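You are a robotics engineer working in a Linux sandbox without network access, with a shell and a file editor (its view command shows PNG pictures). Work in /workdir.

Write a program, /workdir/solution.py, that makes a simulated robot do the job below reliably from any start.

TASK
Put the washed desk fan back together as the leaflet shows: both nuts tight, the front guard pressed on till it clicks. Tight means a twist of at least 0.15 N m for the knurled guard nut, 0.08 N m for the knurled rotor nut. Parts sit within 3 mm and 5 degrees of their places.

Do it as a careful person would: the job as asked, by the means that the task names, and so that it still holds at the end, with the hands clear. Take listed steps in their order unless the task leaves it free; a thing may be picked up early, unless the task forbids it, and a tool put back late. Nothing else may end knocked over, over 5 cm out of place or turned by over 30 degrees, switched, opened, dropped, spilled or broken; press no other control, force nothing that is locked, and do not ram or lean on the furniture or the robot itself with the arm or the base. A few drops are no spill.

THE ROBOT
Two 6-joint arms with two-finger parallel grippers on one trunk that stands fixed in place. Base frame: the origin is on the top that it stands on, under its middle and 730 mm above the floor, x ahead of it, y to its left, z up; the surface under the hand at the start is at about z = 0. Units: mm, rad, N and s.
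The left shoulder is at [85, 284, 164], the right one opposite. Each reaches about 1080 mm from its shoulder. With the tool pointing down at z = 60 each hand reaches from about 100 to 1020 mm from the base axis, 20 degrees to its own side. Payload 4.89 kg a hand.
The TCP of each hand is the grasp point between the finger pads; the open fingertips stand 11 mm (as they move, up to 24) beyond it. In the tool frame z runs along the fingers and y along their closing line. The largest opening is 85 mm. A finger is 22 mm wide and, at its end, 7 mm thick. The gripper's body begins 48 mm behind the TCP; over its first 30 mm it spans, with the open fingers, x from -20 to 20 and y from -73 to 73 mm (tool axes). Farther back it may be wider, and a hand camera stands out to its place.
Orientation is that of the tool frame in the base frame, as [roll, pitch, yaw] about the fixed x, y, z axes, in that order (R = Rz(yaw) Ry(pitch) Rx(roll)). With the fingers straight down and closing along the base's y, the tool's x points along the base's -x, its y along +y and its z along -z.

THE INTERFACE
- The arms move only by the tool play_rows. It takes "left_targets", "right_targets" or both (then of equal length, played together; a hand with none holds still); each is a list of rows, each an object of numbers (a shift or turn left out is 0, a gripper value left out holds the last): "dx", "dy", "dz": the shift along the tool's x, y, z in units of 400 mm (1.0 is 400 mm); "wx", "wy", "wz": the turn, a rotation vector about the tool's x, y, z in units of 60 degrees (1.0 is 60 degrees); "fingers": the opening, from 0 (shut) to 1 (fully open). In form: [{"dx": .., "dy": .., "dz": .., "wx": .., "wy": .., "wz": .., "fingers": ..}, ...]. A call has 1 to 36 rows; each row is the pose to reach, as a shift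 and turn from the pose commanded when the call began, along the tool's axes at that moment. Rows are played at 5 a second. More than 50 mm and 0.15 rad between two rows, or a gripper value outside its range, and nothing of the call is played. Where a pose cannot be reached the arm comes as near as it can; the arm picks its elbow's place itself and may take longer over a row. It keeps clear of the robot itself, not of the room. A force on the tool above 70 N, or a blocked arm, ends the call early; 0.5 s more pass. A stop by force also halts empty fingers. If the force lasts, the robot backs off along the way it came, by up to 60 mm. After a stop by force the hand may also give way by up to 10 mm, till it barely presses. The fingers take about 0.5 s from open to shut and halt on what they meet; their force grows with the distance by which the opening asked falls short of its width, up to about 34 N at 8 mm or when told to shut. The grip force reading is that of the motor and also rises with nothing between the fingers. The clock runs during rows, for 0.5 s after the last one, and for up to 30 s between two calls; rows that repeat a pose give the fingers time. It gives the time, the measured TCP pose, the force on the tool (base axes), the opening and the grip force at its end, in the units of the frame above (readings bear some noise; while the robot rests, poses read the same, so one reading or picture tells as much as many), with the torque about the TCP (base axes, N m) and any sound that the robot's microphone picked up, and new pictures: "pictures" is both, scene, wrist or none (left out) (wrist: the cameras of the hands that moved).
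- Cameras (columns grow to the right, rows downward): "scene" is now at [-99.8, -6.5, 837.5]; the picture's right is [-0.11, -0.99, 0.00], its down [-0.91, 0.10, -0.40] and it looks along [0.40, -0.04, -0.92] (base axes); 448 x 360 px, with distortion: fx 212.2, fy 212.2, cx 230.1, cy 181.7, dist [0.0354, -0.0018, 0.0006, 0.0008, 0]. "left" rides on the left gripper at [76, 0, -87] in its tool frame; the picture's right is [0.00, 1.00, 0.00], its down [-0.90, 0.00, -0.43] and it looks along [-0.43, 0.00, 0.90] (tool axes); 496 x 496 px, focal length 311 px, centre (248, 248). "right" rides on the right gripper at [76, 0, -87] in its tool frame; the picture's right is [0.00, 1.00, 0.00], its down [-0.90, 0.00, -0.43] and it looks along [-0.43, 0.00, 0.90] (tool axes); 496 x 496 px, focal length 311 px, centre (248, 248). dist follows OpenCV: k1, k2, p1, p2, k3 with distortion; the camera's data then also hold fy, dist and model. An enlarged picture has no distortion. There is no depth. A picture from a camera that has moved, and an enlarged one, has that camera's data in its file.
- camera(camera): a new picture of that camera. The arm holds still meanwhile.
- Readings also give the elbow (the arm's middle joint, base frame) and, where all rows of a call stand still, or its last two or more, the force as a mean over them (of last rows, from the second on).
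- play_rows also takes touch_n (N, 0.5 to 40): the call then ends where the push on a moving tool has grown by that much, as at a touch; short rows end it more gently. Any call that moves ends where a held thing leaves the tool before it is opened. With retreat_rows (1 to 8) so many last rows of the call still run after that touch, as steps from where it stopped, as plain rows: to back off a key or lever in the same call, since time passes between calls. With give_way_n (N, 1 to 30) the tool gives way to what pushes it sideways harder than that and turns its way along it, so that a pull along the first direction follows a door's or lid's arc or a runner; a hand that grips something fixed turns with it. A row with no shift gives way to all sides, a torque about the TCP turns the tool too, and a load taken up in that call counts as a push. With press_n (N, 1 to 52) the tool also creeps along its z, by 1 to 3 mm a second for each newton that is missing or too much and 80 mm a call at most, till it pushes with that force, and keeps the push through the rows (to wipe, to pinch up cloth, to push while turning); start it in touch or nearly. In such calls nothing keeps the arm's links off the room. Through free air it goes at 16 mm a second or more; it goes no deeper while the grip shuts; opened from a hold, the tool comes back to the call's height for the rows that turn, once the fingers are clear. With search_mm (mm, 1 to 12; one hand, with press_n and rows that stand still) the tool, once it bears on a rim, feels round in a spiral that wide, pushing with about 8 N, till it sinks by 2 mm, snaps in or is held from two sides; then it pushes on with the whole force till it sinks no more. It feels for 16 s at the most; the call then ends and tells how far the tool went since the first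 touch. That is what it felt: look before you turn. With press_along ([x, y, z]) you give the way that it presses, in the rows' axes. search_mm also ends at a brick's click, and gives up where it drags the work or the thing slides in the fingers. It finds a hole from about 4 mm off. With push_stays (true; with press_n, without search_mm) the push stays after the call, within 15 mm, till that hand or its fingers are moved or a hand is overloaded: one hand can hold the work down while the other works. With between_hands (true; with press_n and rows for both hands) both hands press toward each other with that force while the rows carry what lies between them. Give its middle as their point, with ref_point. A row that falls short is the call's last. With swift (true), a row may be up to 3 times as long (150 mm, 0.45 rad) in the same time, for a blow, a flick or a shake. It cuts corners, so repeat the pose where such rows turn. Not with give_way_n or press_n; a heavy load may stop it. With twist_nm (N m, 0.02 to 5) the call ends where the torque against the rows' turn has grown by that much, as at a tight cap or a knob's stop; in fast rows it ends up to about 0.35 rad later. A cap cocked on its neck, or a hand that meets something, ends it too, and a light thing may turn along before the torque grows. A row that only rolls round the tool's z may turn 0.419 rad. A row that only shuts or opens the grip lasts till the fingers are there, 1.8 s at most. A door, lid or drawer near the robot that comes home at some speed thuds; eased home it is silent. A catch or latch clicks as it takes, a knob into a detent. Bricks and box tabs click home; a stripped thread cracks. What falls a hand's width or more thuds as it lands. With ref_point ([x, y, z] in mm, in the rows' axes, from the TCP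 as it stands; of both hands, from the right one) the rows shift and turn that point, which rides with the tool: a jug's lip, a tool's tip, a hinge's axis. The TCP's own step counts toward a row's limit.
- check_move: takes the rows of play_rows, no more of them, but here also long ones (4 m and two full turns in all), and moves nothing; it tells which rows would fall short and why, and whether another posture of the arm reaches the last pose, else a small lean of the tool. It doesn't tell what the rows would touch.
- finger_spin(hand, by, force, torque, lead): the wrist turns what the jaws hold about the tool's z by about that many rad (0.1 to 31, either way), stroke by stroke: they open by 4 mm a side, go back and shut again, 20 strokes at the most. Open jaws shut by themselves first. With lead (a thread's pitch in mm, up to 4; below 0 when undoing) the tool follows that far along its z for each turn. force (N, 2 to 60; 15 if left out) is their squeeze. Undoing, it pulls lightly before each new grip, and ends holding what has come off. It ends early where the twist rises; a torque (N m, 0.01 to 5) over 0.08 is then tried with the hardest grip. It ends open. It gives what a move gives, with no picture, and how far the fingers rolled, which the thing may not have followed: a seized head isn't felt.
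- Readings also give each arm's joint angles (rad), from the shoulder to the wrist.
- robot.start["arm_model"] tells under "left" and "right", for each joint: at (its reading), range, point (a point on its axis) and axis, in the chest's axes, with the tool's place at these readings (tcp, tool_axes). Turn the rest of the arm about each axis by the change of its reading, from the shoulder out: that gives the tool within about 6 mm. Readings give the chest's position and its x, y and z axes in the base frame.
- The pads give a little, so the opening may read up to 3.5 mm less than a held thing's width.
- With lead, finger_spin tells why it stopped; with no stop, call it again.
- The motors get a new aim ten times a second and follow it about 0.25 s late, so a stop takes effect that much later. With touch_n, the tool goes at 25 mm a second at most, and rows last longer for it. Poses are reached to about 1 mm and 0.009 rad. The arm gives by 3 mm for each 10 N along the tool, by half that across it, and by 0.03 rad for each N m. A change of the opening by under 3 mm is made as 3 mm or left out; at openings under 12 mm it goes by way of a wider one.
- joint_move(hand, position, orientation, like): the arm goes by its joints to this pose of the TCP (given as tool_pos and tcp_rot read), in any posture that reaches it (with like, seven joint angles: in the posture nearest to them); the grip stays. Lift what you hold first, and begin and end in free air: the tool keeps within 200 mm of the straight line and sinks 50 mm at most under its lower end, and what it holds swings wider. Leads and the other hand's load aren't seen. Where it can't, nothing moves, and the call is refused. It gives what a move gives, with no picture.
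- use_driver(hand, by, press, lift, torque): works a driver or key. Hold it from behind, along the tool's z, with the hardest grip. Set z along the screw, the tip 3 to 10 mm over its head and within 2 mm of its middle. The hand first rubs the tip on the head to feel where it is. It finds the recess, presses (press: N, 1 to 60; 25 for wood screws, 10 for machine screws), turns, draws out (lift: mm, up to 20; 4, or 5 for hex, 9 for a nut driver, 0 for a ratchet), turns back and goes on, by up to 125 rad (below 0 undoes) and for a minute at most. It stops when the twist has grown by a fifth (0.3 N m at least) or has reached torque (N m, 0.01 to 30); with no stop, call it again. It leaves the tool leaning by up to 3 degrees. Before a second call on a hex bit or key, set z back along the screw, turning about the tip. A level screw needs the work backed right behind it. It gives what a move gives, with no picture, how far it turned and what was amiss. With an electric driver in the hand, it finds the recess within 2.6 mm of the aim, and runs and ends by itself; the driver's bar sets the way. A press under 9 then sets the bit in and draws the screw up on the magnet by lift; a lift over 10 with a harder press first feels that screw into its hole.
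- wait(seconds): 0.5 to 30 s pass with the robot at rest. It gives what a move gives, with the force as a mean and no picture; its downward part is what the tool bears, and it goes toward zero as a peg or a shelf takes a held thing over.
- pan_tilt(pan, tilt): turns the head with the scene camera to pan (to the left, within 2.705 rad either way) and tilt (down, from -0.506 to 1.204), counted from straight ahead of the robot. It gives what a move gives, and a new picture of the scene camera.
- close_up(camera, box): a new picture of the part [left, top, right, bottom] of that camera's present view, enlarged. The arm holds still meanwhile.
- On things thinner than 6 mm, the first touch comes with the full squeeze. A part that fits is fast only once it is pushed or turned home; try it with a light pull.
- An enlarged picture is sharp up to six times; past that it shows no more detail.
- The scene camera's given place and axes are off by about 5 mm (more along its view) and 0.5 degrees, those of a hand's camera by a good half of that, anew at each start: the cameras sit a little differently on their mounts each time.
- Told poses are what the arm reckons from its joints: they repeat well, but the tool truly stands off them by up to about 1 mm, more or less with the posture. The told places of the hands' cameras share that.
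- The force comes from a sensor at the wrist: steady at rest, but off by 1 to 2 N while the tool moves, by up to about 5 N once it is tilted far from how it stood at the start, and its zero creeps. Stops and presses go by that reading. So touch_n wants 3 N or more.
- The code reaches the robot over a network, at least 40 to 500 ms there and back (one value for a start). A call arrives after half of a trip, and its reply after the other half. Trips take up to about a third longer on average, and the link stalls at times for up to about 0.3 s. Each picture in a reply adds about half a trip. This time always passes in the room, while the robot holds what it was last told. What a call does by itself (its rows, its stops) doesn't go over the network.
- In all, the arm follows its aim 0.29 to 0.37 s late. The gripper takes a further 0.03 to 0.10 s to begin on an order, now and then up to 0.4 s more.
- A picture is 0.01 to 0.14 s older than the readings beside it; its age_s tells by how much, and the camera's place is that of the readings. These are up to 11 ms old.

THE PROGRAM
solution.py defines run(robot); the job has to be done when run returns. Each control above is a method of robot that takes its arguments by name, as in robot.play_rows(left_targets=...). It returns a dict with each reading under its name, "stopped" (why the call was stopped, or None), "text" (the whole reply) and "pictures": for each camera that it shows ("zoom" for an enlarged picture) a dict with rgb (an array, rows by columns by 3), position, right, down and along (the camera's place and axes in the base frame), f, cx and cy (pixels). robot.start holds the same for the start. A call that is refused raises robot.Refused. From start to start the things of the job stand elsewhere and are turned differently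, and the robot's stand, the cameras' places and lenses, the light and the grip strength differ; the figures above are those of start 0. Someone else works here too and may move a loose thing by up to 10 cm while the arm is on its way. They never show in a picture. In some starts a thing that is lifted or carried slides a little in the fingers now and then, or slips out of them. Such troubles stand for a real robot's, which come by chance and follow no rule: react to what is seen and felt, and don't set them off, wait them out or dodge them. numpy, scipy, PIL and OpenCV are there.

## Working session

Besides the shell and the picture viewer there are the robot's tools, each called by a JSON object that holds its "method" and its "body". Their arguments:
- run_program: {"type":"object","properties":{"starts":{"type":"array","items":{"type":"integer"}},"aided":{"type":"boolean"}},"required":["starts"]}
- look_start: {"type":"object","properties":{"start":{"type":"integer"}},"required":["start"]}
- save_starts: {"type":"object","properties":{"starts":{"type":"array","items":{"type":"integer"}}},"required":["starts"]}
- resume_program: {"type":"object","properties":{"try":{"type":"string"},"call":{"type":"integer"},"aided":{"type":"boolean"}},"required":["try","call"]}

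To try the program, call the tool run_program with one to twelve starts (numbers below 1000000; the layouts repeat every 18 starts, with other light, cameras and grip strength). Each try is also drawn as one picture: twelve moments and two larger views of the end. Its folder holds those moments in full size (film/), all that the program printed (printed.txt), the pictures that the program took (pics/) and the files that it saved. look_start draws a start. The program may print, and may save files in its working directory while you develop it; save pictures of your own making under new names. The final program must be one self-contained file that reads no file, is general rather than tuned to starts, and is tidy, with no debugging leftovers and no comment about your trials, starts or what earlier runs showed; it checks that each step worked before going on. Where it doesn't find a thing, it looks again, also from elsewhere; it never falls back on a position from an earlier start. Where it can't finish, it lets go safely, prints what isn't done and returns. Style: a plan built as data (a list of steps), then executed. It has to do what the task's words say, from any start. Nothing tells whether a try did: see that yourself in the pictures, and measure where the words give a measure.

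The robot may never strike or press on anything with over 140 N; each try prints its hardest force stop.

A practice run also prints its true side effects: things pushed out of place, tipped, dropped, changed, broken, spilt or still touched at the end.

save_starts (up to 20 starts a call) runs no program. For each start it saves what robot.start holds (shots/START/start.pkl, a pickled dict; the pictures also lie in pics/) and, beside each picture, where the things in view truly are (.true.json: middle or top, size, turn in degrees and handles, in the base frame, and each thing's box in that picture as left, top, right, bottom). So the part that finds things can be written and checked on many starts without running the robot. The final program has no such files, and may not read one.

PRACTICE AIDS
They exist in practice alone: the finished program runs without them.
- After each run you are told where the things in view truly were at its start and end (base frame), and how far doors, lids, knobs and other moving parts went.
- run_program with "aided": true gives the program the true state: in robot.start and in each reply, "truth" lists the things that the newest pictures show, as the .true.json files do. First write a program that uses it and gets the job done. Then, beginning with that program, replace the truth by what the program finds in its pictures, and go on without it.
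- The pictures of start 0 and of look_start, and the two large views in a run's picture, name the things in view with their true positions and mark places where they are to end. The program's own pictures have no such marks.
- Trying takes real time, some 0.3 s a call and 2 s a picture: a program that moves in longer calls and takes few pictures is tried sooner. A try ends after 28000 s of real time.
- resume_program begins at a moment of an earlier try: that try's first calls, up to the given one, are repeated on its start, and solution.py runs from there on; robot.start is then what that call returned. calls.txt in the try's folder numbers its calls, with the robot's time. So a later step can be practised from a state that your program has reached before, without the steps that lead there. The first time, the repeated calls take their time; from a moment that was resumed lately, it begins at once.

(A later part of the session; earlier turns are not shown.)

```bash
cd /workdir && cat dev/s3_sight.py
```

```text
# --------------------------------------------------------------------------------------------
# Sight: rough search by patches of colour, then a close fit to edges.
# --------------------------------------------------------------------------------------------

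# A fitted place, and the share of the part's visible edges that lie where it puts them.
Fit = namedtuple("Fit", "place support")
# How far a fit may stray from its first guess: along three axes (mm), and in tilt about them (rad).
ON_TABLE = (20, 20, 0.001, 1e-5, 1e-5, 1e-5)
NEARBY = (6, 6, 0.001, 1e-5, 1e-5, 0.3)
ON_FAN = (3, 3, 3, 0.04, 0.04, 0.04)
ANYHOW = (8, 8, 8, 0.35, 0.35, 0.35)
IN_FINGERS = (5, 0.7, 5, 0.02, 0.2, 0.05)
HELD_FAST = (1, 0.7, 0.02, 0.001, 0.002, 0.001)
LEAST_SUPPORT, SURE_SUPPORT = 0.33, 0.45
MOUNT_SPREAD = (2.5, 2.5, 2.5, 0.005, 0.005, 0.005)
# The step across an edge, in each look, that counts as half sure.
EDGE_STEP = {"blue": 0.05, "red": 0.05, "dark": 0.05, "light": 0.04, "deep": 0.03, "any": 0.04}


def ramp(values, zero, one):
    return np.clip((values - zero) / (one - zero), 0, 1)


class View:
    """One picture, with the robot masked out and its colours taken relative to its own grey."""

    def __init__(self, picture, hidden, distance, tool=np.eye(3), mount=np.zeros(6)):
        self.told_at = np.array(picture["position"], float)
        self.told_axes = np.array([picture[key] for key in ("right", "down", "along")], float)
        self.focal, self.middle = picture["f"], np.array([picture["cx"], picture["cy"]]) - 0.5
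        self.tool, self.mount = tool, mount
        rgb = np.asarray(picture["rgb"], np.float32)
        self.free = np.ones(rgb.shape[:2], np.uint8)
        for points in hidden:
            self.hide(points)
        mean = rgb.mean(axis=2)
        grey = (self.free > 0) & (np.ptp(rgb, axis=2) < 0.3 * mean) & (mean > 65)
        rgb = rgb / (np.median(rgb[grey], axis=0) if grey.sum() > 500 else 130.0)
        smooth = cv2.GaussianBlur(rgb.astype(np.float32), (0, 0), 0.8)
        red, green, blue = np.moveaxis(smooth, 2, 0)
        light = smooth.mean(axis=2)
        blueness, redness = (blue - red) / (blue + red + 0.1), (red - green) / (red + green + 0.1)
        pixels_per_mm = self.focal / distance
        shade = np.log(rgb.mean(axis=2) + 0.2).astype(np.float32)
        fine = cv2.GaussianBlur(shade, (0, 0), max(0.5, 0.4 * pixels_per_mm))
        ripple = np.abs(fine - cv2.GaussianBlur(shade, (0, 0), max(1.5, 2.5 * pixels_per_mm)))
        ripple = cv2.GaussianBlur(ripple, (0, 0), max(2.0, 3.5 * pixels_per_mm))
        is_blue = ramp(blueness, 0.1, 0.22)
        around = (int(90 * pixels_per_mm),) * 2
        surroundings = (cv2.blur(light * self.free, around) + 1e-3) / (cv2.blur(1.0 * self.free, around) + 1e-3)
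        self.looks = {"blue": is_blue, "navy": is_blue * ramp(red, 0.6, 0.48), "red": ramp(redness, 0.12, 0.3),
                      "dark": ramp(smooth.max(axis=2) / surroundings, 0.8, 0.6), "wires": ramp(ripple, 0.015, 0.04),
                      "white": ramp(smooth.min(axis=2), 1.04, 1.2)}
        self.shades = {"blue": [blueness], "red": [redness], "dark": [-light], "light": [light],
                       "deep": [-np.log(red + 0.2)], "any": [red, blue]}

    @property
    def at(self):
        return self.told_at + self.tool @ self.mount[:3]

    @property
    def axes(self):
        return self.told_axes @ turn(self.tool @ self.mount[3:]).T

    def project(self, points):
        local = (points - self.at) @ self.axes.T
        return self.middle + self.focal * local[..., :2] / np.maximum(local[..., 2:], 1e-3)

    def hide(self, points):
        """Masks out the hull of the points."""
        points = points[(points - self.at) @ self.axes[2] > 25]
        if len(points) > 2:
            outline = cv2.convexHull(np.clip(self.project(points), -2e4, 2e4).round().astype(np.int32))
            cv2.fillConvexPoly(self.free, outline, 0)

    def hide_leaflet(self, leaflet):
        profile = [(-3, 0), (LEAFLET_RIDGE, LEAFLET_HEIGHT), (LEAFLET_DEPTH, 0)]
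        self.hide(leaflet.at + np.array([[back, side * (LEAFLET_WIDTH / 2 + 3), z]
                                         for back, z in profile for side in (-1, 1)]) @ leaflet.axes.T)

    def read(self, image, pixels):
        flat = pixels.reshape(-1, 2)
        return map_coordinates(image, [flat[:, 1], flat[:, 0]], order=1, mode="constant").reshape(pixels.shape[:-1])

    def sees(self, pixels):
        size = np.array(self.free.shape[::-1])
        column, row = np.moveaxis(np.clip(pixels.round(), 0, size - 1).astype(int), -1, 0)
        return (self.free[row, column] > 0) & np.all((pixels > 0.5) & (pixels < size - 1.5), axis=-1)

    def shows(self, part, place):
        return self.sees(self.project(skin(part, place))).mean() > 0.3


def marks_of(part):
    return [(patch.look, patch.radius * spokes(UP, 8 if patch.radius < 15 else 16) + patch.z * UP, patch.share)
            for patch in part.patches]


def mismatch(views, marks, origins, frames):
    """How badly the marks (look, points, share) agree with the pictures, for each origin and frame."""
    errors = []
    for look, local, share in marks:
        points = origins[:, None] + local @ np.swapaxes(frames, -1, -2)
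        total, count = np.zeros(len(origins)), np.zeros(len(origins))
        for view in views:
            pixels = view.project(points)
            seen = view.sees(pixels)
            total += (view.read(view.looks[look], pixels) * seen).sum(axis=1)
            count += seen.sum(axis=1)
        trust = np.minimum(count / (0.4 * len(local)), 1)
        errors.append(trust * (total / np.maximum(count, 1) - share) ** 2 + (1 - trust) * 0.3)
    return np.sqrt(np.mean(errors, axis=0))


def climb(cost, guesses, spread, rounds=9, kept=40):
    """Breeds ever closer guesses from the best ones. Gives the last of them, best first."""
    random = np.random.default_rng(0)
    for k in range(rounds + 1):
        best = guesses[np.argsort(cost(guesses))[:kept]]
        young = np.repeat(best, 12, axis=0)
        guesses = np.concatenate([best, young + random.normal(size=young.shape) * spread * 0.75 ** k])
    return best


def grid(*axes):
    return np.stack(np.meshgrid(*axes, indexing="ij"), axis=-1).reshape(-1, len(axes)).astype(float)


def outline(edge, place, view, count):
    """Points round an edge, the directions that lead off the part there, and which of them show."""
    foot, axis = place.foot[..., None, :], place.axis[..., None, :]
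    radial = spokes(place.axis, count)
    points = foot + edge.z * axis + edge.radius * radial
    sight = unit(view.at - points)
    face_seen, wall_seen = edge.faces * dot(axis, sight) > 0, edge.wall * dot(radial, sight) > 0
    across = unit(np.cross(np.cross(axis, radial), sight))
    outward = edge.wall * radial + edge.faces * axis * ~(face_seen & wall_seen)[..., None]
    across *= np.sign(dot(across, outward))[..., None]
    return points, across, (face_seen != wall_seen) | (face_seen & edge.crease)


def step_down(edge, inside, outside):
    """How much the edge's look falls from the part's side to the other."""
    drops = np.asarray(inside) - np.asarray(outside)
    return np.sqrt(np.mean(drops ** 2, axis=0)) if edge.look == "any" else np.maximum(drops[0], 0)


def contrast(views, edges, places, straddle=1.5):
    """How plainly the edges show, from 0 to 1, for each of many places."""
    total = count = 0
    for view, edge in product(views, edges):
        points, across, shown = outline(edge, places, view, 20)
        aside = across * np.maximum(straddle, 1.2 * length(points - view.at) / view.focal)[..., None]
        inner, outer = view.project(points - aside), view.project(points + aside)
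        shown &= view.sees(inner) & view.sees(outer)
        drop = step_down(edge, *([view.read(shade, pixels) for shade in view.shades[edge.look]]
                                 for pixels in (inner, outer)))
        total = total + np.sum(shown * drop / (drop + 2 * EDGE_STEP[edge.look]), axis=-1)
        count = count + shown.sum(axis=-1)
    return total / np.maximum(count, 12)


def trace(edge, place, view, window):
    """Looks across an edge: its points, their directions, how far off it is seen, how surely, the pixel size."""
    points, across, shown = outline(edge, place, view, int(np.clip(4 * edge.radius, 32, 96)))
    pixel = length(place.foot + edge.z * place.axis - view.at) / view.focal
    window = max(window, 3 * pixel)
    steps = np.linspace(-window, window, 33)
    pixels = view.project(points[:, None] + steps[:, None] * across[:, None])
    seen = shown & view.sees(pixels[:, 10:23:6]).all(axis=1)
    points, across, pixels = points[seen], across[seen], pixels[seen]
    half = int(np.clip(round(1.2 * pixel / (steps[1] - steps[0])), 1, 6))
    profiles = np.array([view.read(shade, pixels) for shade in view.shades[edge.look]])
    drop = step_down(edge, profiles[..., :-2 * half], profiles[..., 2 * half:])
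    drop *= view.sees(pixels[:, :-2 * half]) & view.sees(pixels[:, 2 * half:])
    steps = steps[half:-half]
    sureness = drop / (drop + 3 * EDGE_STEP[edge.look])
    peak = np.argmax(sureness * np.exp(-0.5 * (steps / window) ** 2), axis=1)
    top = drop[np.arange(len(peak)), peak]
    near = np.abs(np.arange(len(steps)) - peak[:, None]) <= half + 1
    weights = np.maximum(drop - 0.5 * top[:, None], 0) * near + 1e-9
    offsets = weights @ steps / weights.sum(axis=1)
    return points, across, offsets, top ** 2 / (top ** 2 + EDGE_STEP[edge.look] ** 2), pixel


def fit_edges(views, edges, guess, spread=ON_TABLE, frame=np.eye(3), reach=6.0, mount=None):
    """Moves the guess till its edges lie on those seen. With `mount`, the camera's mounting moves too."""
    place, strayed = guess, np.zeros(12)
    stiffness = 1 / np.square([*spread, *(MOUNT_SPREAD if mount is not None else [1e-6] * 6)])
    if mount is not None:
        strayed[6:] = mount
    windows = [w for w in (12, 8, 6, 4, 4, 2.5, 2.5, 1.5, 1.5, 1.0, 1.0, 1.0) if w <= reach]
    for window in windows:
        normal, pull = np.diag(stiffness), -stiffness * strayed
        agreed = looked = 0
        for view, edge in product(views, edges):
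            points, across, offsets, sureness, pixel = trace(edge, place, view, window)
            slopes = np.hstack([across @ frame, np.cross(points - place.foot, across) @ frame,
                                -across @ view.tool, -np.cross(points - view.at, across) @ view.tool])
            weights = sureness / (1 + (offsets / max(0.25 * window, pixel)) ** 2) / (0.6 + 2 * pixel) ** 2
            normal += slopes.T @ (slopes * weights[:, None])
            pull += slopes.T @ (offsets * weights)
            agreed += np.sum(sureness * (np.abs(offsets) < max(0.55, pixel)))
            looked += len(points)
        change = np.linalg.solve(normal, pull)
        strayed += change
        place = Place(place.foot + frame @ change[:3], turn(frame @ change[3:6]) @ place.axis)
        if mount is not None:
            mount += change[6:]
    return Fit(place, agreed / max(looked, 30))


def spread_out(points, apart, count):
    """The first few of the points that do not crowd an earlier one."""
    kept = []
    while len(points) and len(kept) < count:
        kept.append(points[0])
        points = points[length(points[:, :3] - points[0, :3]) > apart]
    return kept


def misfit(views, part, places):
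    """How badly the part at each of many places agrees with the pictures, by patches and edges."""
    return (mismatch(views, marks_of(part), places.foot, turn(lean_of(places.axis)))
            + 0.5 * (1 - contrast(views, part.edges, places)))


def misfit_of(views, part, fit):
    return misfit(views, part, Place(fit.place.foot[None], fit.place.axis[None]))[0]


def best_of(fits):
    return max(fits, key=lambda fit: fit.support)


def likeliest(views, part, fits):
    return sorted(fits, key=lambda fit: misfit_of(views, part, fit) - 0.25 * fit.support)


def likely_feet(views, part, feet, count):
    """The few of these points at which the part, upright, best agrees with the pictures' colours."""
    marks = marks_of(part)
    feet = feet[mismatch(views, marks[:1], feet, np.eye(3)) < 0.5]
    errors = mismatch(views, marks, feet, np.eye(3))
    return spread_out(feet[np.argsort(errors)][np.sort(errors) < 0.45], 25, count)


def find_upright(views, part, around=None, within=0):
    """The likeliest Fits of the part standing upright on the table, anywhere or near a point."""
    step = 4 if part.radius < 30 else 6
    if around is None:
        feet = grid(np.arange(-60, 640, step), np.arange(-640, 700, step), [0])
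    else:
        feet = grid(*[np.arange(-within, within + 1, step) + value for value in around[:2]], [0])
    fits = []
    for foot in likely_feet(views, part, feet, 3):
        nearby = foot + grid(np.arange(-12, 13, 2), np.arange(-12, 13, 2), [0])
        foot = climb(lambda some: misfit(views, part, Place(some, UP + 0 * some)), nearby, np.array([1, 1, 0]), 3, 5)[0]
        fits.append(fit_edges(views, part.edges, upright(foot), reach=2.5))
    return likeliest(views, part, fits)


def find_near(views, part, guess, spread, frame=np.eye(3)):
    """The Fit of the part where it may have shifted and tilted from the guess by about the spread."""
    pivot = part.patches[0].z

    def places(changes):
        axes = turn(changes[..., 3:] @ frame.T) @ guess.axis
        return Place(guess.foot + changes[..., :3] @ frame.T + pivot * (guess.axis - axes), axes)

    changes = np.random.default_rng(0).normal(size=(1200, 6)) * spread * np.linspace(0, 2, 1200)[:, None]
    best = climb(lambda some: misfit(views, part, places(some)) + 0.003 * length(some / spread) ** 2,
                 changes, np.array(spread) / 2, 7, 20)[0]
    stayed, moved = (fit_edges(views, part.edges, start, spread, frame, reach)
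                     for start, reach in ((guess, 4), (places(best), 2.5)))
    better = (moved.support > stayed.support + 0.04
              and misfit_of(views, part, moved) < misfit_of(views, part, stayed) + 0.02)
    return moved if better else stayed


def find_fallen(views, part, around):
    """The likeliest Fits of the part lying anyhow on the fan that stands there, or against it."""
    reach = np.arange(-90 - part.radius, 91 + part.radius, 4 if part.radius < 30 else 8)
    feet = around + grid(reach, reach, np.arange(0, 180, 8))
    return likeliest(views, part, [best_of(find_near(views, part, guess, ANYHOW) for guess in postures(part, foot))
                                   for foot in likely_feet(views, part, feet, 2)])


def find_leaflet(overview, views):
    """The Pose of the leaflet, a busy, white-edged sheet that slopes up from the bare table; or None.

    The head's overview shows all of it; the hands' views then tell its place more truly.
    """
    slope = unit(np.array([LEAFLET_RIDGE, 0.0, LEAFLET_HEIGHT]))
    half, along = LEAFLET_WIDTH / 2, np.linspace(-1, 1, 15)

    def on_sheet(sides, ups):
        return np.array([up * slope + [0, side, 0] for side, up in product(sides, ups)])

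    rising = np.linspace(10, 200, 10)
    marks = [("white", on_sheet(along * (half - 8), [4]), 1),
             ("white", grid([-6], along * (half - 8), [0]), 0),
             ("wires", on_sheet(along * (half - 30), [45, 100, 190]), 1),
             ("wires", grid([-22], along * half, [0]), 0)]
    for side in (-1, 1):
        marks += [("white", on_sheet([side * (half - 5)], rising), 1),
                  ("wires", on_sheet([side * (half + 22)], rising), 0),
                  ("white", on_sheet(side * (half + np.array([6, 12, 20])), [4, 12, 20]), 0)]

    def cost(guesses, pictures):
        return mismatch(pictures, marks, guesses * [1, 1, 0], turn(guesses * UP))

    spread = np.array([5, 12, 0.03])
    guesses = grid(np.arange(260, 640, 10), np.arange(-300, 500, 25), np.arange(-0.3, 0.31, 0.05))
    rough = climb(lambda some: cost(some, [overview]), guesses, spread)[:1]
    if cost(rough, [overview])[0] > 0.55:
        return None
    best = climb(lambda some: cost(some, views) + 0.01 * length((some - rough) / [20, 10, 0.03]) ** 2,
                 rough + grid(np.arange(-30, 31, 2), [0], [0]), spread / 2)[0]
    return Pose(best * [1, 1, 0], turn(best * UP))


def find_left_wall(view, beyond):
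    """The first long, straight border of the table left of `beyond`, or the end of what is seen of it."""
    sides = np.arange(beyond, beyond + 400, 2.0)
    pixels = view.project(grid(np.arange(60, 340, 8), sides, [0]).reshape(-1, len(sides), 3))
    light = view.read(view.shades["light"][0], pixels)
    steps = np.where(view.sees(pixels[:, 3:]) & view.sees(pixels[:, :-3]), np.abs(light[:, 3:] - light[:, :-3]), 1)
    return sides[np.argmax(np.percentile(steps, 25, axis=0) > 0.06)]
```

```bash
cd /workdir && cat dev/s4_arm.py
```

```text
# --------------------------------------------------------------------------------------------
# The arms: reach, clearance, routes and moves.
# --------------------------------------------------------------------------------------------

UPPER_ARM, FOREARM, WRIST_LINK, TOOL_LENGTH = 425, 392, 100, 242
SHOULDER_SIDE, ELBOW_SIDE, WRIST_SIDE = 138, -131, 127
ARM_SIDE = SHOULDER_SIDE + ELBOW_SIDE + WRIST_SIDE
ELBOW_LIMIT, ROLL_LIMIT = 2.74, 3.06
FULL_OPENING, FINGER_HALF_WIDTH = 85, 11
CAMERA_AT, CAMERA_SLANT, CAMERA_FOCAL, CAMERA_MIDDLE = np.array([76.0, 0.0, -87.0]), 0.444, 311, 248
MAST = np.array([[np.interp(z, [200, 500], [12, -70]), 0, z, 50] for z in range(0, 500, 40)])
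TRAVEL_GAPS = (12, 5)  # the gap kept on the way; the narrower one only where there is no other way
MOST_LEAN = 0.92  # of the hand, with its fingers at the table
TOUCH, PULL = 4, 6  # N
GIVE = 0.3  # mm that the arm gives along the tool for each newton
PAD_BALLS, TRUNK_BALLS = 16, 18  # so many of the first balls of a hand are its pads; of an arm, its trunk


def fingertip(opening):
    """How far the fingertips stand beyond the TCP."""
    return np.interp(opening, [0, 20, 36, 48, 58, 71, 85], [23.8, 24.2, 22.9, 21.3, 19.4, 16, 11])


def hand_balls(opening):
    """Balls (x, y, z, radius) in the tool frame that stand for the fingers, and for the rest."""
    tip, half = fingertip(opening), opening / 2
    fingers = [[x, side * (half + 4), tip - back, 4.5]
               for side in (-1, 1) for x in (-6.5, 6.5) for back in (4.5, 13, 22, 31)]
    links = [[0, side * (half + out), tip - back, radius]
             for side in (-1, 1) for out, back, radius in ((10, 30, 10), (14, 44, 14))]
    links += [[0, side * (half / 2 + 28), -56, 19] for side in (-1, 1)]
    body = [[0, 0, -z, 42] for z in (88, 130, 170, 210, 250, 275)]
    return np.array(fingers + links + body + [[80, 0, -100, 30], [50, 0, -125, 22]], float)


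def hulls_of(balls):
    round_about = unit(grid([-1, 0, 1], [-1, 0, 1], [-1, 0, 1]))
    return [ball[:3] + 1.1 * ball[3] * round_about for ball in balls]


class Arm:
    def __init__(self, link, room, name):
        self.link, self.room, self.name = link, room, name
        self.side = 1 if name == "right" else -1
        self.shoulder = np.add(link.readings["arm_model"][name]["point"][0], link.readings["chest position"])
        self.other = None
        self.held = None  # the part in the fingers
        self.in_hand = None  # its Place in the tool frame
        self.trail = [self.pose]  # its last route
        self.mount = np.zeros(6)  # how far the camera sits off its told place and axes

    def reading(self, what):
        return self.link.readings[f"{self.name}_{what}"]

    @property
    def pose(self):
        return Pose(np.array(self.reading("tool_pos"), float),
                    Rotation.from_euler("xyz", self.reading("tcp_rot")).as_matrix())

    # Reach and clearance, for many poses at once.

    def posture(self, at, axes):
        """Whether each pose is in reach, the wrist's roll there, and balls that stand for the arm."""
        along = axes[:, :, 2]
        wrist = at - TOOL_LENGTH * along
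        x, y, _ = (wrist - self.shoulder).T
        aside = ARM_SIDE / np.maximum(np.hypot(x, y), ARM_SIDE)
        heading = np.arctan2(y, x) - self.side * np.arcsin(aside)
        ahead = np.stack([np.cos(heading), np.sin(heading), 0 * heading], axis=-1)
        across = np.cross(UP, ahead)
        wrist_link = unit(np.cross(along, across))
        span = wrist - WRIST_LINK * wrist_link - self.shoulder
        out, up = dot(span, ahead), span[:, 2]
        bend = np.arccos(np.clip((out ** 2 + up ** 2 - UPPER_ARM ** 2 - FOREARM ** 2)
                                 / (2 * UPPER_ARM * FOREARM), -1, 1))
        lift = np.arctan2(out, up) - np.arctan2(FOREARM * np.sin(bend), UPPER_ARM + FOREARM * np.cos(bend))
        roll = np.arctan2(dot(axes[:, :, 1], wrist_link), -dot(axes[:, :, 0], wrist_link))
        reached = ((aside < 0.9) & (bend > 0.4) & (bend < ELBOW_LIMIT) & (np.abs(roll) < ROLL_LIMIT)
                   & (np.abs(dot(along, across)) < 0.85))
        inward = self.side * across
        root = self.shoulder + SHOULDER_SIDE * inward
        elbow = root + UPPER_ARM * (np.sin(lift)[:, None] * ahead + np.cos(lift)[:, None] * UP)
        cuff = wrist - WRIST_LINK * wrist_link - WRIST_SIDE * inward
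        shoulder = self.shoulder + 0 * at
        limbs = [(shoulder * [1, 1, 0], shoulder, 76, 1), (shoulder - 130 * UP, shoulder + 10 * UP, 66, 4),
                 (shoulder, root + 10 * inward, 64, 4), (root, elbow, 58, 9),
                 (elbow + 10 * inward, elbow + ELBOW_SIDE * inward, 64, 4),
                 (elbow + ELBOW_SIDE * inward, cuff, 52, 9), (cuff - 15 * inward, cuff + WRIST_SIDE * inward, 48, 4),
                 (wrist - (WRIST_LINK + 15) * wrist_link, wrist, 46, 4)]
        balls = [np.column_stack([first + share * (last - first), np.full(len(at), radius)])
                 for first, last, radius, count in limbs for share in np.linspace(0, 1, count)]
        return reached, roll, np.stack(balls, axis=1)

    def balls(self):
        """Balls that stand for the arm and hand as they are now."""
        at, axes = self.pose
        hand = hand_balls(self.reading("opening"))
        hand[:, :3] = at + hand[:, :3] @ axes.T
        return np.concatenate([self.posture(at[None], axes[None])[2][0], hand])

    def hulls(self):
        """Clouds of points whose hulls cover the arm and hand in a picture."""
        (at, axes), opening = self.pose, self.reading("opening")
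        half, tip = opening / 2, fingertip(opening)
        fingers = [at + grid([-12, 12], side * np.array([half - 0.7, half + 10]), [tip + 0.7, tip - 42]) @ axes.T
                   for side in (-1, 1)]
        return fingers + hulls_of(self.balls())

    def clearance(self, poses, opening=None, without=()):
        """The least gap of arm, hand and load to anything, at each pose; -inf where out of reach.

        The finger pads and the load may touch the parts named in `without`.
        """
        at, axes = (np.array(column) for column in zip(*poses))
        reached, _, arm = self.posture(at, axes)
        local = hand_balls(self.reading("opening") if opening is None else opening)
        hand_count = len(local)
        if self.held:
            load = skin(self.held, self.in_hand)
            local = np.concatenate([local, np.column_stack([load, np.ones(len(load))])])
        points, radii = at[:, None] + local[:, :3] @ np.swapaxes(axes, 1, 2), local[:, 3]
        trunk, limbs = arm[:, :TRUNK_BALLS], arm[:, TRUNK_BALLS:]
        foreign = np.concatenate([self.other.balls(), MAST])
        gaps = [self.room.gap(points, without) - radii,
                self.room.gap(points[:, PAD_BALLS:hand_count]) - radii[PAD_BALLS:hand_count],
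                self.room.gap(limbs[..., :3]) - limbs[..., 3],
                (points[..., 2] - radii)[:, :hand_count] + 1,
                np.min(length(points[:, :, None] - trunk[:, None, :, :3]) - trunk[:, None, :, 3], axis=2) - radii,
                np.min(length(points[:, :, None] - foreign[:, :3]) - foreign[:, 3], axis=2) - radii,
                np.min(length(limbs[:, :, None, :3] - foreign[:, :3]) - foreign[:, 3], axis=2) - limbs[..., 3]]
        return np.where(reached, np.min([gap.min(axis=1) for gap in gaps], axis=0), -np.inf)

    def roll_at(self, pose):
        return self.posture(pose.at[None], pose.axes[None])[1][0]

    # Routes run in coordinates about the arm's own foot: reach, bearing, height, lean (2) and spin.

    def coordinates(self, pose):
        x, y, _ = pose.at - self.shoulder
        bearing = np.arctan2(y, x)
        local = turn(-bearing * UP) @ pose.axes @ TOOL_DOWN
        lean = lean_of(local[:, 2])
        spin = turn_between(turn(lean), local)[2]
        spin += 2 * np.pi * np.round((-self.roll_at(pose) - self.side * 0.4 - spin) / (2 * np.pi))
        return np.array([np.hypot(x, y), bearing, pose.at[2], lean[0], lean[1], spin])

    def poses_at(self, points):
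        reach, bearing, z, lean_x, lean_y, spin = np.array(points).T
        at = np.column_stack([self.shoulder[0] + reach * np.cos(bearing),
                              self.shoulder[1] + reach * np.sin(bearing), z])
        axes = (turn(np.outer(bearing, UP)) @ turn(np.column_stack([lean_x, lean_y, 0 * z]))
                @ turn(np.outer(spin, UP)) @ TOOL_DOWN)
        return [Pose(*pair) for pair in zip(at, axes)]

    def poses_along(self, corners, step, swing=0.12):
        points = []
        for first, last in zip(corners, corners[1:]):
            change = last - first
            way = length(change[:3] * [1, max(first[0], last[0]), 1])
            angle = abs(change[1] + change[5]) + length(change[3:5]) + abs(change[1]) * length(first[3:5])
            count = int(np.ceil(max(way / step, angle / swing) - 1e-6))
            points += [first + change * (k + 1) / count for k in range(count)]
        return self.poses_at(points or corners[-1:])

    def plain_routes(self, first, last, clear):
        """Clear lists of corners, from the plainest on. A load stays low over the table for as long as it can."""
        def at_height(point, z):
            return np.concatenate([point[:2], [z], point[3:]])

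        low, high = sorted((first[2], last[2]))
        routes = []
        if self.held and last[2] > first[2]:
            corners = [first + share * (last - first) for share in (1, 0.85, 0.7, 0.55, 0.4, 0.25, 0.1, 0, -0.1, -0.25)]
            routes += [[first, at_height(corner, low), at_height(corner, high), last] for corner in corners]
        if not self.held or high - low < 30:
            routes.append([first, last])
        routes += [[first, at_height(first, z), at_height(last, z), last]
                   for z in [high] + [z for z in (120, 180, 240, 300, 360, 430) if z > high + 15]]
        return (corners for corners in routes if clear(self.poses_along(corners, 12)).all())

    def detours(self, first, last, clear):
        """Clear lists of corners through a web of points that are strewn about the plain way, shortest first."""
        random, count = np.random.default_rng(0), 500
        points = first + np.clip(random.uniform(-0.4, 1.4, (count, 1)), 0, 1) * (last - first)
        points[:, 3:5] *= random.uniform(size=(count, 1))
        points += random.normal(size=(count, 6)) * random.uniform(0.3, 1.5, (count, 1)) * [90, 0.25, 90, 0, 0, 0.4]
        points[:, 2] = np.maximum(points[:, 2], min(first[2], last[2]))
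        points = np.vstack([first, last, points[clear(self.poses_at(points))]])
        costs = length((points[:, None] - points) * [1, 400, 1, 200, 200, 60]) ** 1.2
        passable = cache(lambda a, b: clear(self.poses_along(points[[a, b]], 12)).all())
        for _ in range(200):
            onward = dijkstra(costs, indices=1, return_predecessors=True)[1]
            if onward[0] < 0:
                return
            path = [0]
            while path[-1] != 1:
                path.append(onward[path[-1]])
            legs = list(zip(path, path[1:]))
            blocked = [leg for leg in legs if not passable(*leg)]
            if not blocked:
                yield points[path]
            for a, b in blocked or legs:
                costs[a, b] = costs[b, a] = np.inf

    def route(self, routes, gap, goal, *then):
        """Corners of a way to the goal that keeps the gap and that the robot can follow (and on through `then`)."""
        start = self.pose
        ends = self.clearance([start, goal])

        def clear(poses):
            gone, to_go = apart(poses, start), apart(poses, goal)
            needed = np.minimum(np.minimum(ends[0] + 0.25 * gone, ends[1] + 0.25 * to_go), gap)
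            gaps = self.clearance(poses)
            return (gaps >= needed - 2) & (np.isfinite(gaps) | (gone < 25))

        if ends[1] > 0:
            for corners in islice(routes(self.coordinates(start), self.coordinates(goal), clear), 3):
                poses = self.poses_along(corners, 12)
                if self.can_follow(poses[::-(len(poses) // 30 + 1)][::-1] + list(then)):
                    return corners
        return None

    # Moves. Rows are reckoned from the measured pose, so a repeated move takes out what was left.

    def rows(self, poses, opening=None):
        at, axes = self.pose
        rows, swing = [], np.zeros(3)
        for pose in poses:
            short = turn_between(axes, pose.axes)
            swing = min((short, short - 2 * np.pi * unit(short)), key=lambda way: length(way - swing))
            rows.append(dict(zip(("dx", "dy", "dz", "wx", "wy", "wz"),
                                 map(float, [*(pose.at - at) @ axes / 400, *swing * 3 / np.pi]))))
        if opening is not None:
            rows = [dict(row, fingers=opening / FULL_OPENING) for row in rows]
        return {f"{self.name}_targets": rows}

    def can_follow(self, poses):
        try:
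            return "fall short" not in self.link.ask("check_move", **self.rows(poses))["text"]
        except Trouble:
            return False

    def play(self, poses, opening=None, **options):
        """Plays the poses. Tells whether a stop that was asked for (a touch, a twist) ended them."""
        for batch in (poses[k:k + 24] for k in range(0, len(poses), 24)):
            stopped = self.link.ask("play_rows", **self.rows(batch, opening), **options)["stopped"]
            if self.held and self.reading("opening") < self.held.grip.width * 0.4 and opening is None:
                raise Trouble(f"the {self.held.name} left the fingers")
            if stopped and "asked" in stopped:
                return True
            if stopped:
                raise Trouble(f"the {self.name} arm stopped: {stopped}")
            if "press_n" not in options and length(self.pose.at - batch[-1].at) > 10:
                raise Trouble(f"the {self.name} arm fell short")
        return False

    def straight(self, goal, step=25):
        at, axes = self.pose
        swing = turn_between(axes, goal.axes)
        count = int(max(1, np.ceil(length(goal.at - at) / step), np.ceil(length(swing) / 0.12)))
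        return [Pose(at + (goal.at - at) * k / count, axes @ turn(swing * k / count)) for k in range(1, count + 1)]

    def slide(self, goal, **options):
        return self.play(self.straight(goal) + [goal], **options)

    def settle(self, goal, within=0.25):
        for _ in range(3):
            at, axes = self.pose
            if length(goal.at - at) < within and length(turn_between(axes, goal.axes)) < within / 50:
                break
            self.slide(goal)

    def travel(self, goals, opening=None):
        """Goes to the first goal that has a clear way. Each goal is a pose and those to follow it."""
        if opening is not None and abs(opening - self.reading("opening")) > 3:
            self.set_fingers(opening)
        searches = [(self.plain_routes, goals[:6]), (self.detours, goals[:1]), (self.plain_routes, goals[6:]),
                    (self.detours, goals[1::len(goals) // 4 + 1])]
        for (routes, some), gap in product(searches, TRAVEL_GAPS):
            for way in some:
                if (corners := self.route(routes, gap, *way)) is not None:
                    self.trail = [self.pose] + self.poses_along(corners, 28 if self.held else 38)
                    self.play(self.trail[1:] + way[:1])
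                    self.settle(way[0], 1.5)
                    return way
        raise NoWay(f"the {self.name} arm has no clear way")

    def back_out(self):
        """Goes back along its last route, from the nearest point of it."""
        way, self.trail = self.trail[np.argmin(apart(self.trail, self.pose))::-1], self.trail[:1]
        self.play(self.straight(way[0]) + way, touch_n=2 * TOUCH)

    def stand_straight(self, at):
        """Sets the hand upright at a point close by, with its wrist in the middle of its range."""
        goal = Pose(at, tool_axes(self.roll_at(Pose(at, tool_axes(0)))))
        self.play(self.poses_along([self.coordinates(self.pose), self.coordinates(goal)], 10) + [goal])
        self.settle(goal, 0.5)

    def press(self, **how):
        """Presses down, then eases off."""
        self.play([self.pose] * 8, **how)
        self.slide(shifted(self.pose, max(self.reading("force")[2], 0) * GIVE * UP))

    def set_fingers(self, opening):
        self.play([self.pose] * 2, opening)

    def look(self, point, half=None):
        """A View from the hand's camera: whole, or enlarged to `half` mm each way round the point."""
        at, axes = self.pose
        sight = ((point - at) @ axes - CAMERA_AT) @ turn([0, -CAMERA_SLANT, 0])
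        reach = max(CAMERA_FOCAL * (half or np.inf) / max(sight[2], 1), CAMERA_MIDDLE / 6)
        if reach < CAMERA_MIDDLE - 10:
            middle = CAMERA_MIDDLE + CAMERA_FOCAL * np.array([sight[1], -sight[0]]) / sight[2]
            middle = np.clip(middle, reach + 1, 2 * CAMERA_MIDDLE - reach - 1).round()
            box = [int(value) for value in (*(middle - int(reach)), *(middle + int(reach)))]
            picture = self.link.ask("close_up", camera=self.name, box=box)["pictures"]["zoom"]
        else:
            picture = self.link.ask("camera", camera=self.name)["pictures"][self.name]
        return View(picture, self.hulls() + self.other.hulls() + hulls_of(MAST), length(sight), axes, self.mount)

    def views_of(self, part, place):
        """A View of the part's wide edges, and an enlarged one of its narrow ones."""
        views = []
        for wide in (True, False):
            rings = np.array([(edge.radius, edge.z) for edge in part.edges if (edge.radius > 30) == wide])
            if len(rings):
                low, high = rings[:, 1].min(), rings[:, 1].max()
                views.append(self.look(place.foot + (low + high) / 2 * place.axis,
                                       1.2 * np.hypot(rings[:, 0].max(), (high - low) / 2) + 8))
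        return views

    # The load.

    @property
    def load(self):
        return out_of_tool(self.pose, self.in_hand)

    def bringing(self, foot, yaw=0.0):
        """The pose that stands the load there, turned by yaw: as nearly upright as the hand can lean for it."""
        base, up = self.in_hand
        slant = angle_between(up, -UP)
        if slant > MOST_LEAN + np.pi / 2:
            base, up = base + self.held.height * up, -up
        elif slant > MOST_LEAN:
            middle, up = base + self.held.height / 2 * up, unit(up * up[2] - UP)
            base = middle - self.held.radius * up
        axes = turn(yaw * UP) @ turn(-lean_of(self.pose.axes @ up)) @ self.pose.axes
        return Pose(foot - axes @ base, axes)

    def measure_load(self):
        """Looks how the load sits in the fingers.

        One camera tells depth and tilt poorly, so these are left as they were unless the load has plainly slid.
        """
        part, before, axes = self.held, self.load, self.pose.axes
        views = self.views_of(part, before)
        fit = fit_edges(views, part.edges, before, HELD_FAST, axes, 2.5)
        slid = find_near(views, part, before, IN_FINGERS, axes)
        if slid.support > fit.support + (0.1 if length(fit.place.foot - before.foot) < 1.2 else -0.03):
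            fit = slid
        if fit.support < LEAST_SUPPORT:
            raise Trouble(f"the {part.name} is not seen in the fingers")
        self.in_hand = into_tool(self.pose, fit.place)


class Link:
    """The robot, with its latest readings and the sounds that it has heard."""

    def __init__(self, robot):
        self.robot, self.readings, self.sounds = robot, dict(robot.start), []

    def ask(self, control, **arguments):
        try:
            reply = getattr(self.robot, control)(**arguments)
        except self.robot.Refused as refusal:
            raise Trouble(f"{control} was refused: {refusal}") from refusal
        self.readings.update(reply)
        if reply.get("heard"):
            self.sounds.append(str(reply["heard"]))
        return reply
```

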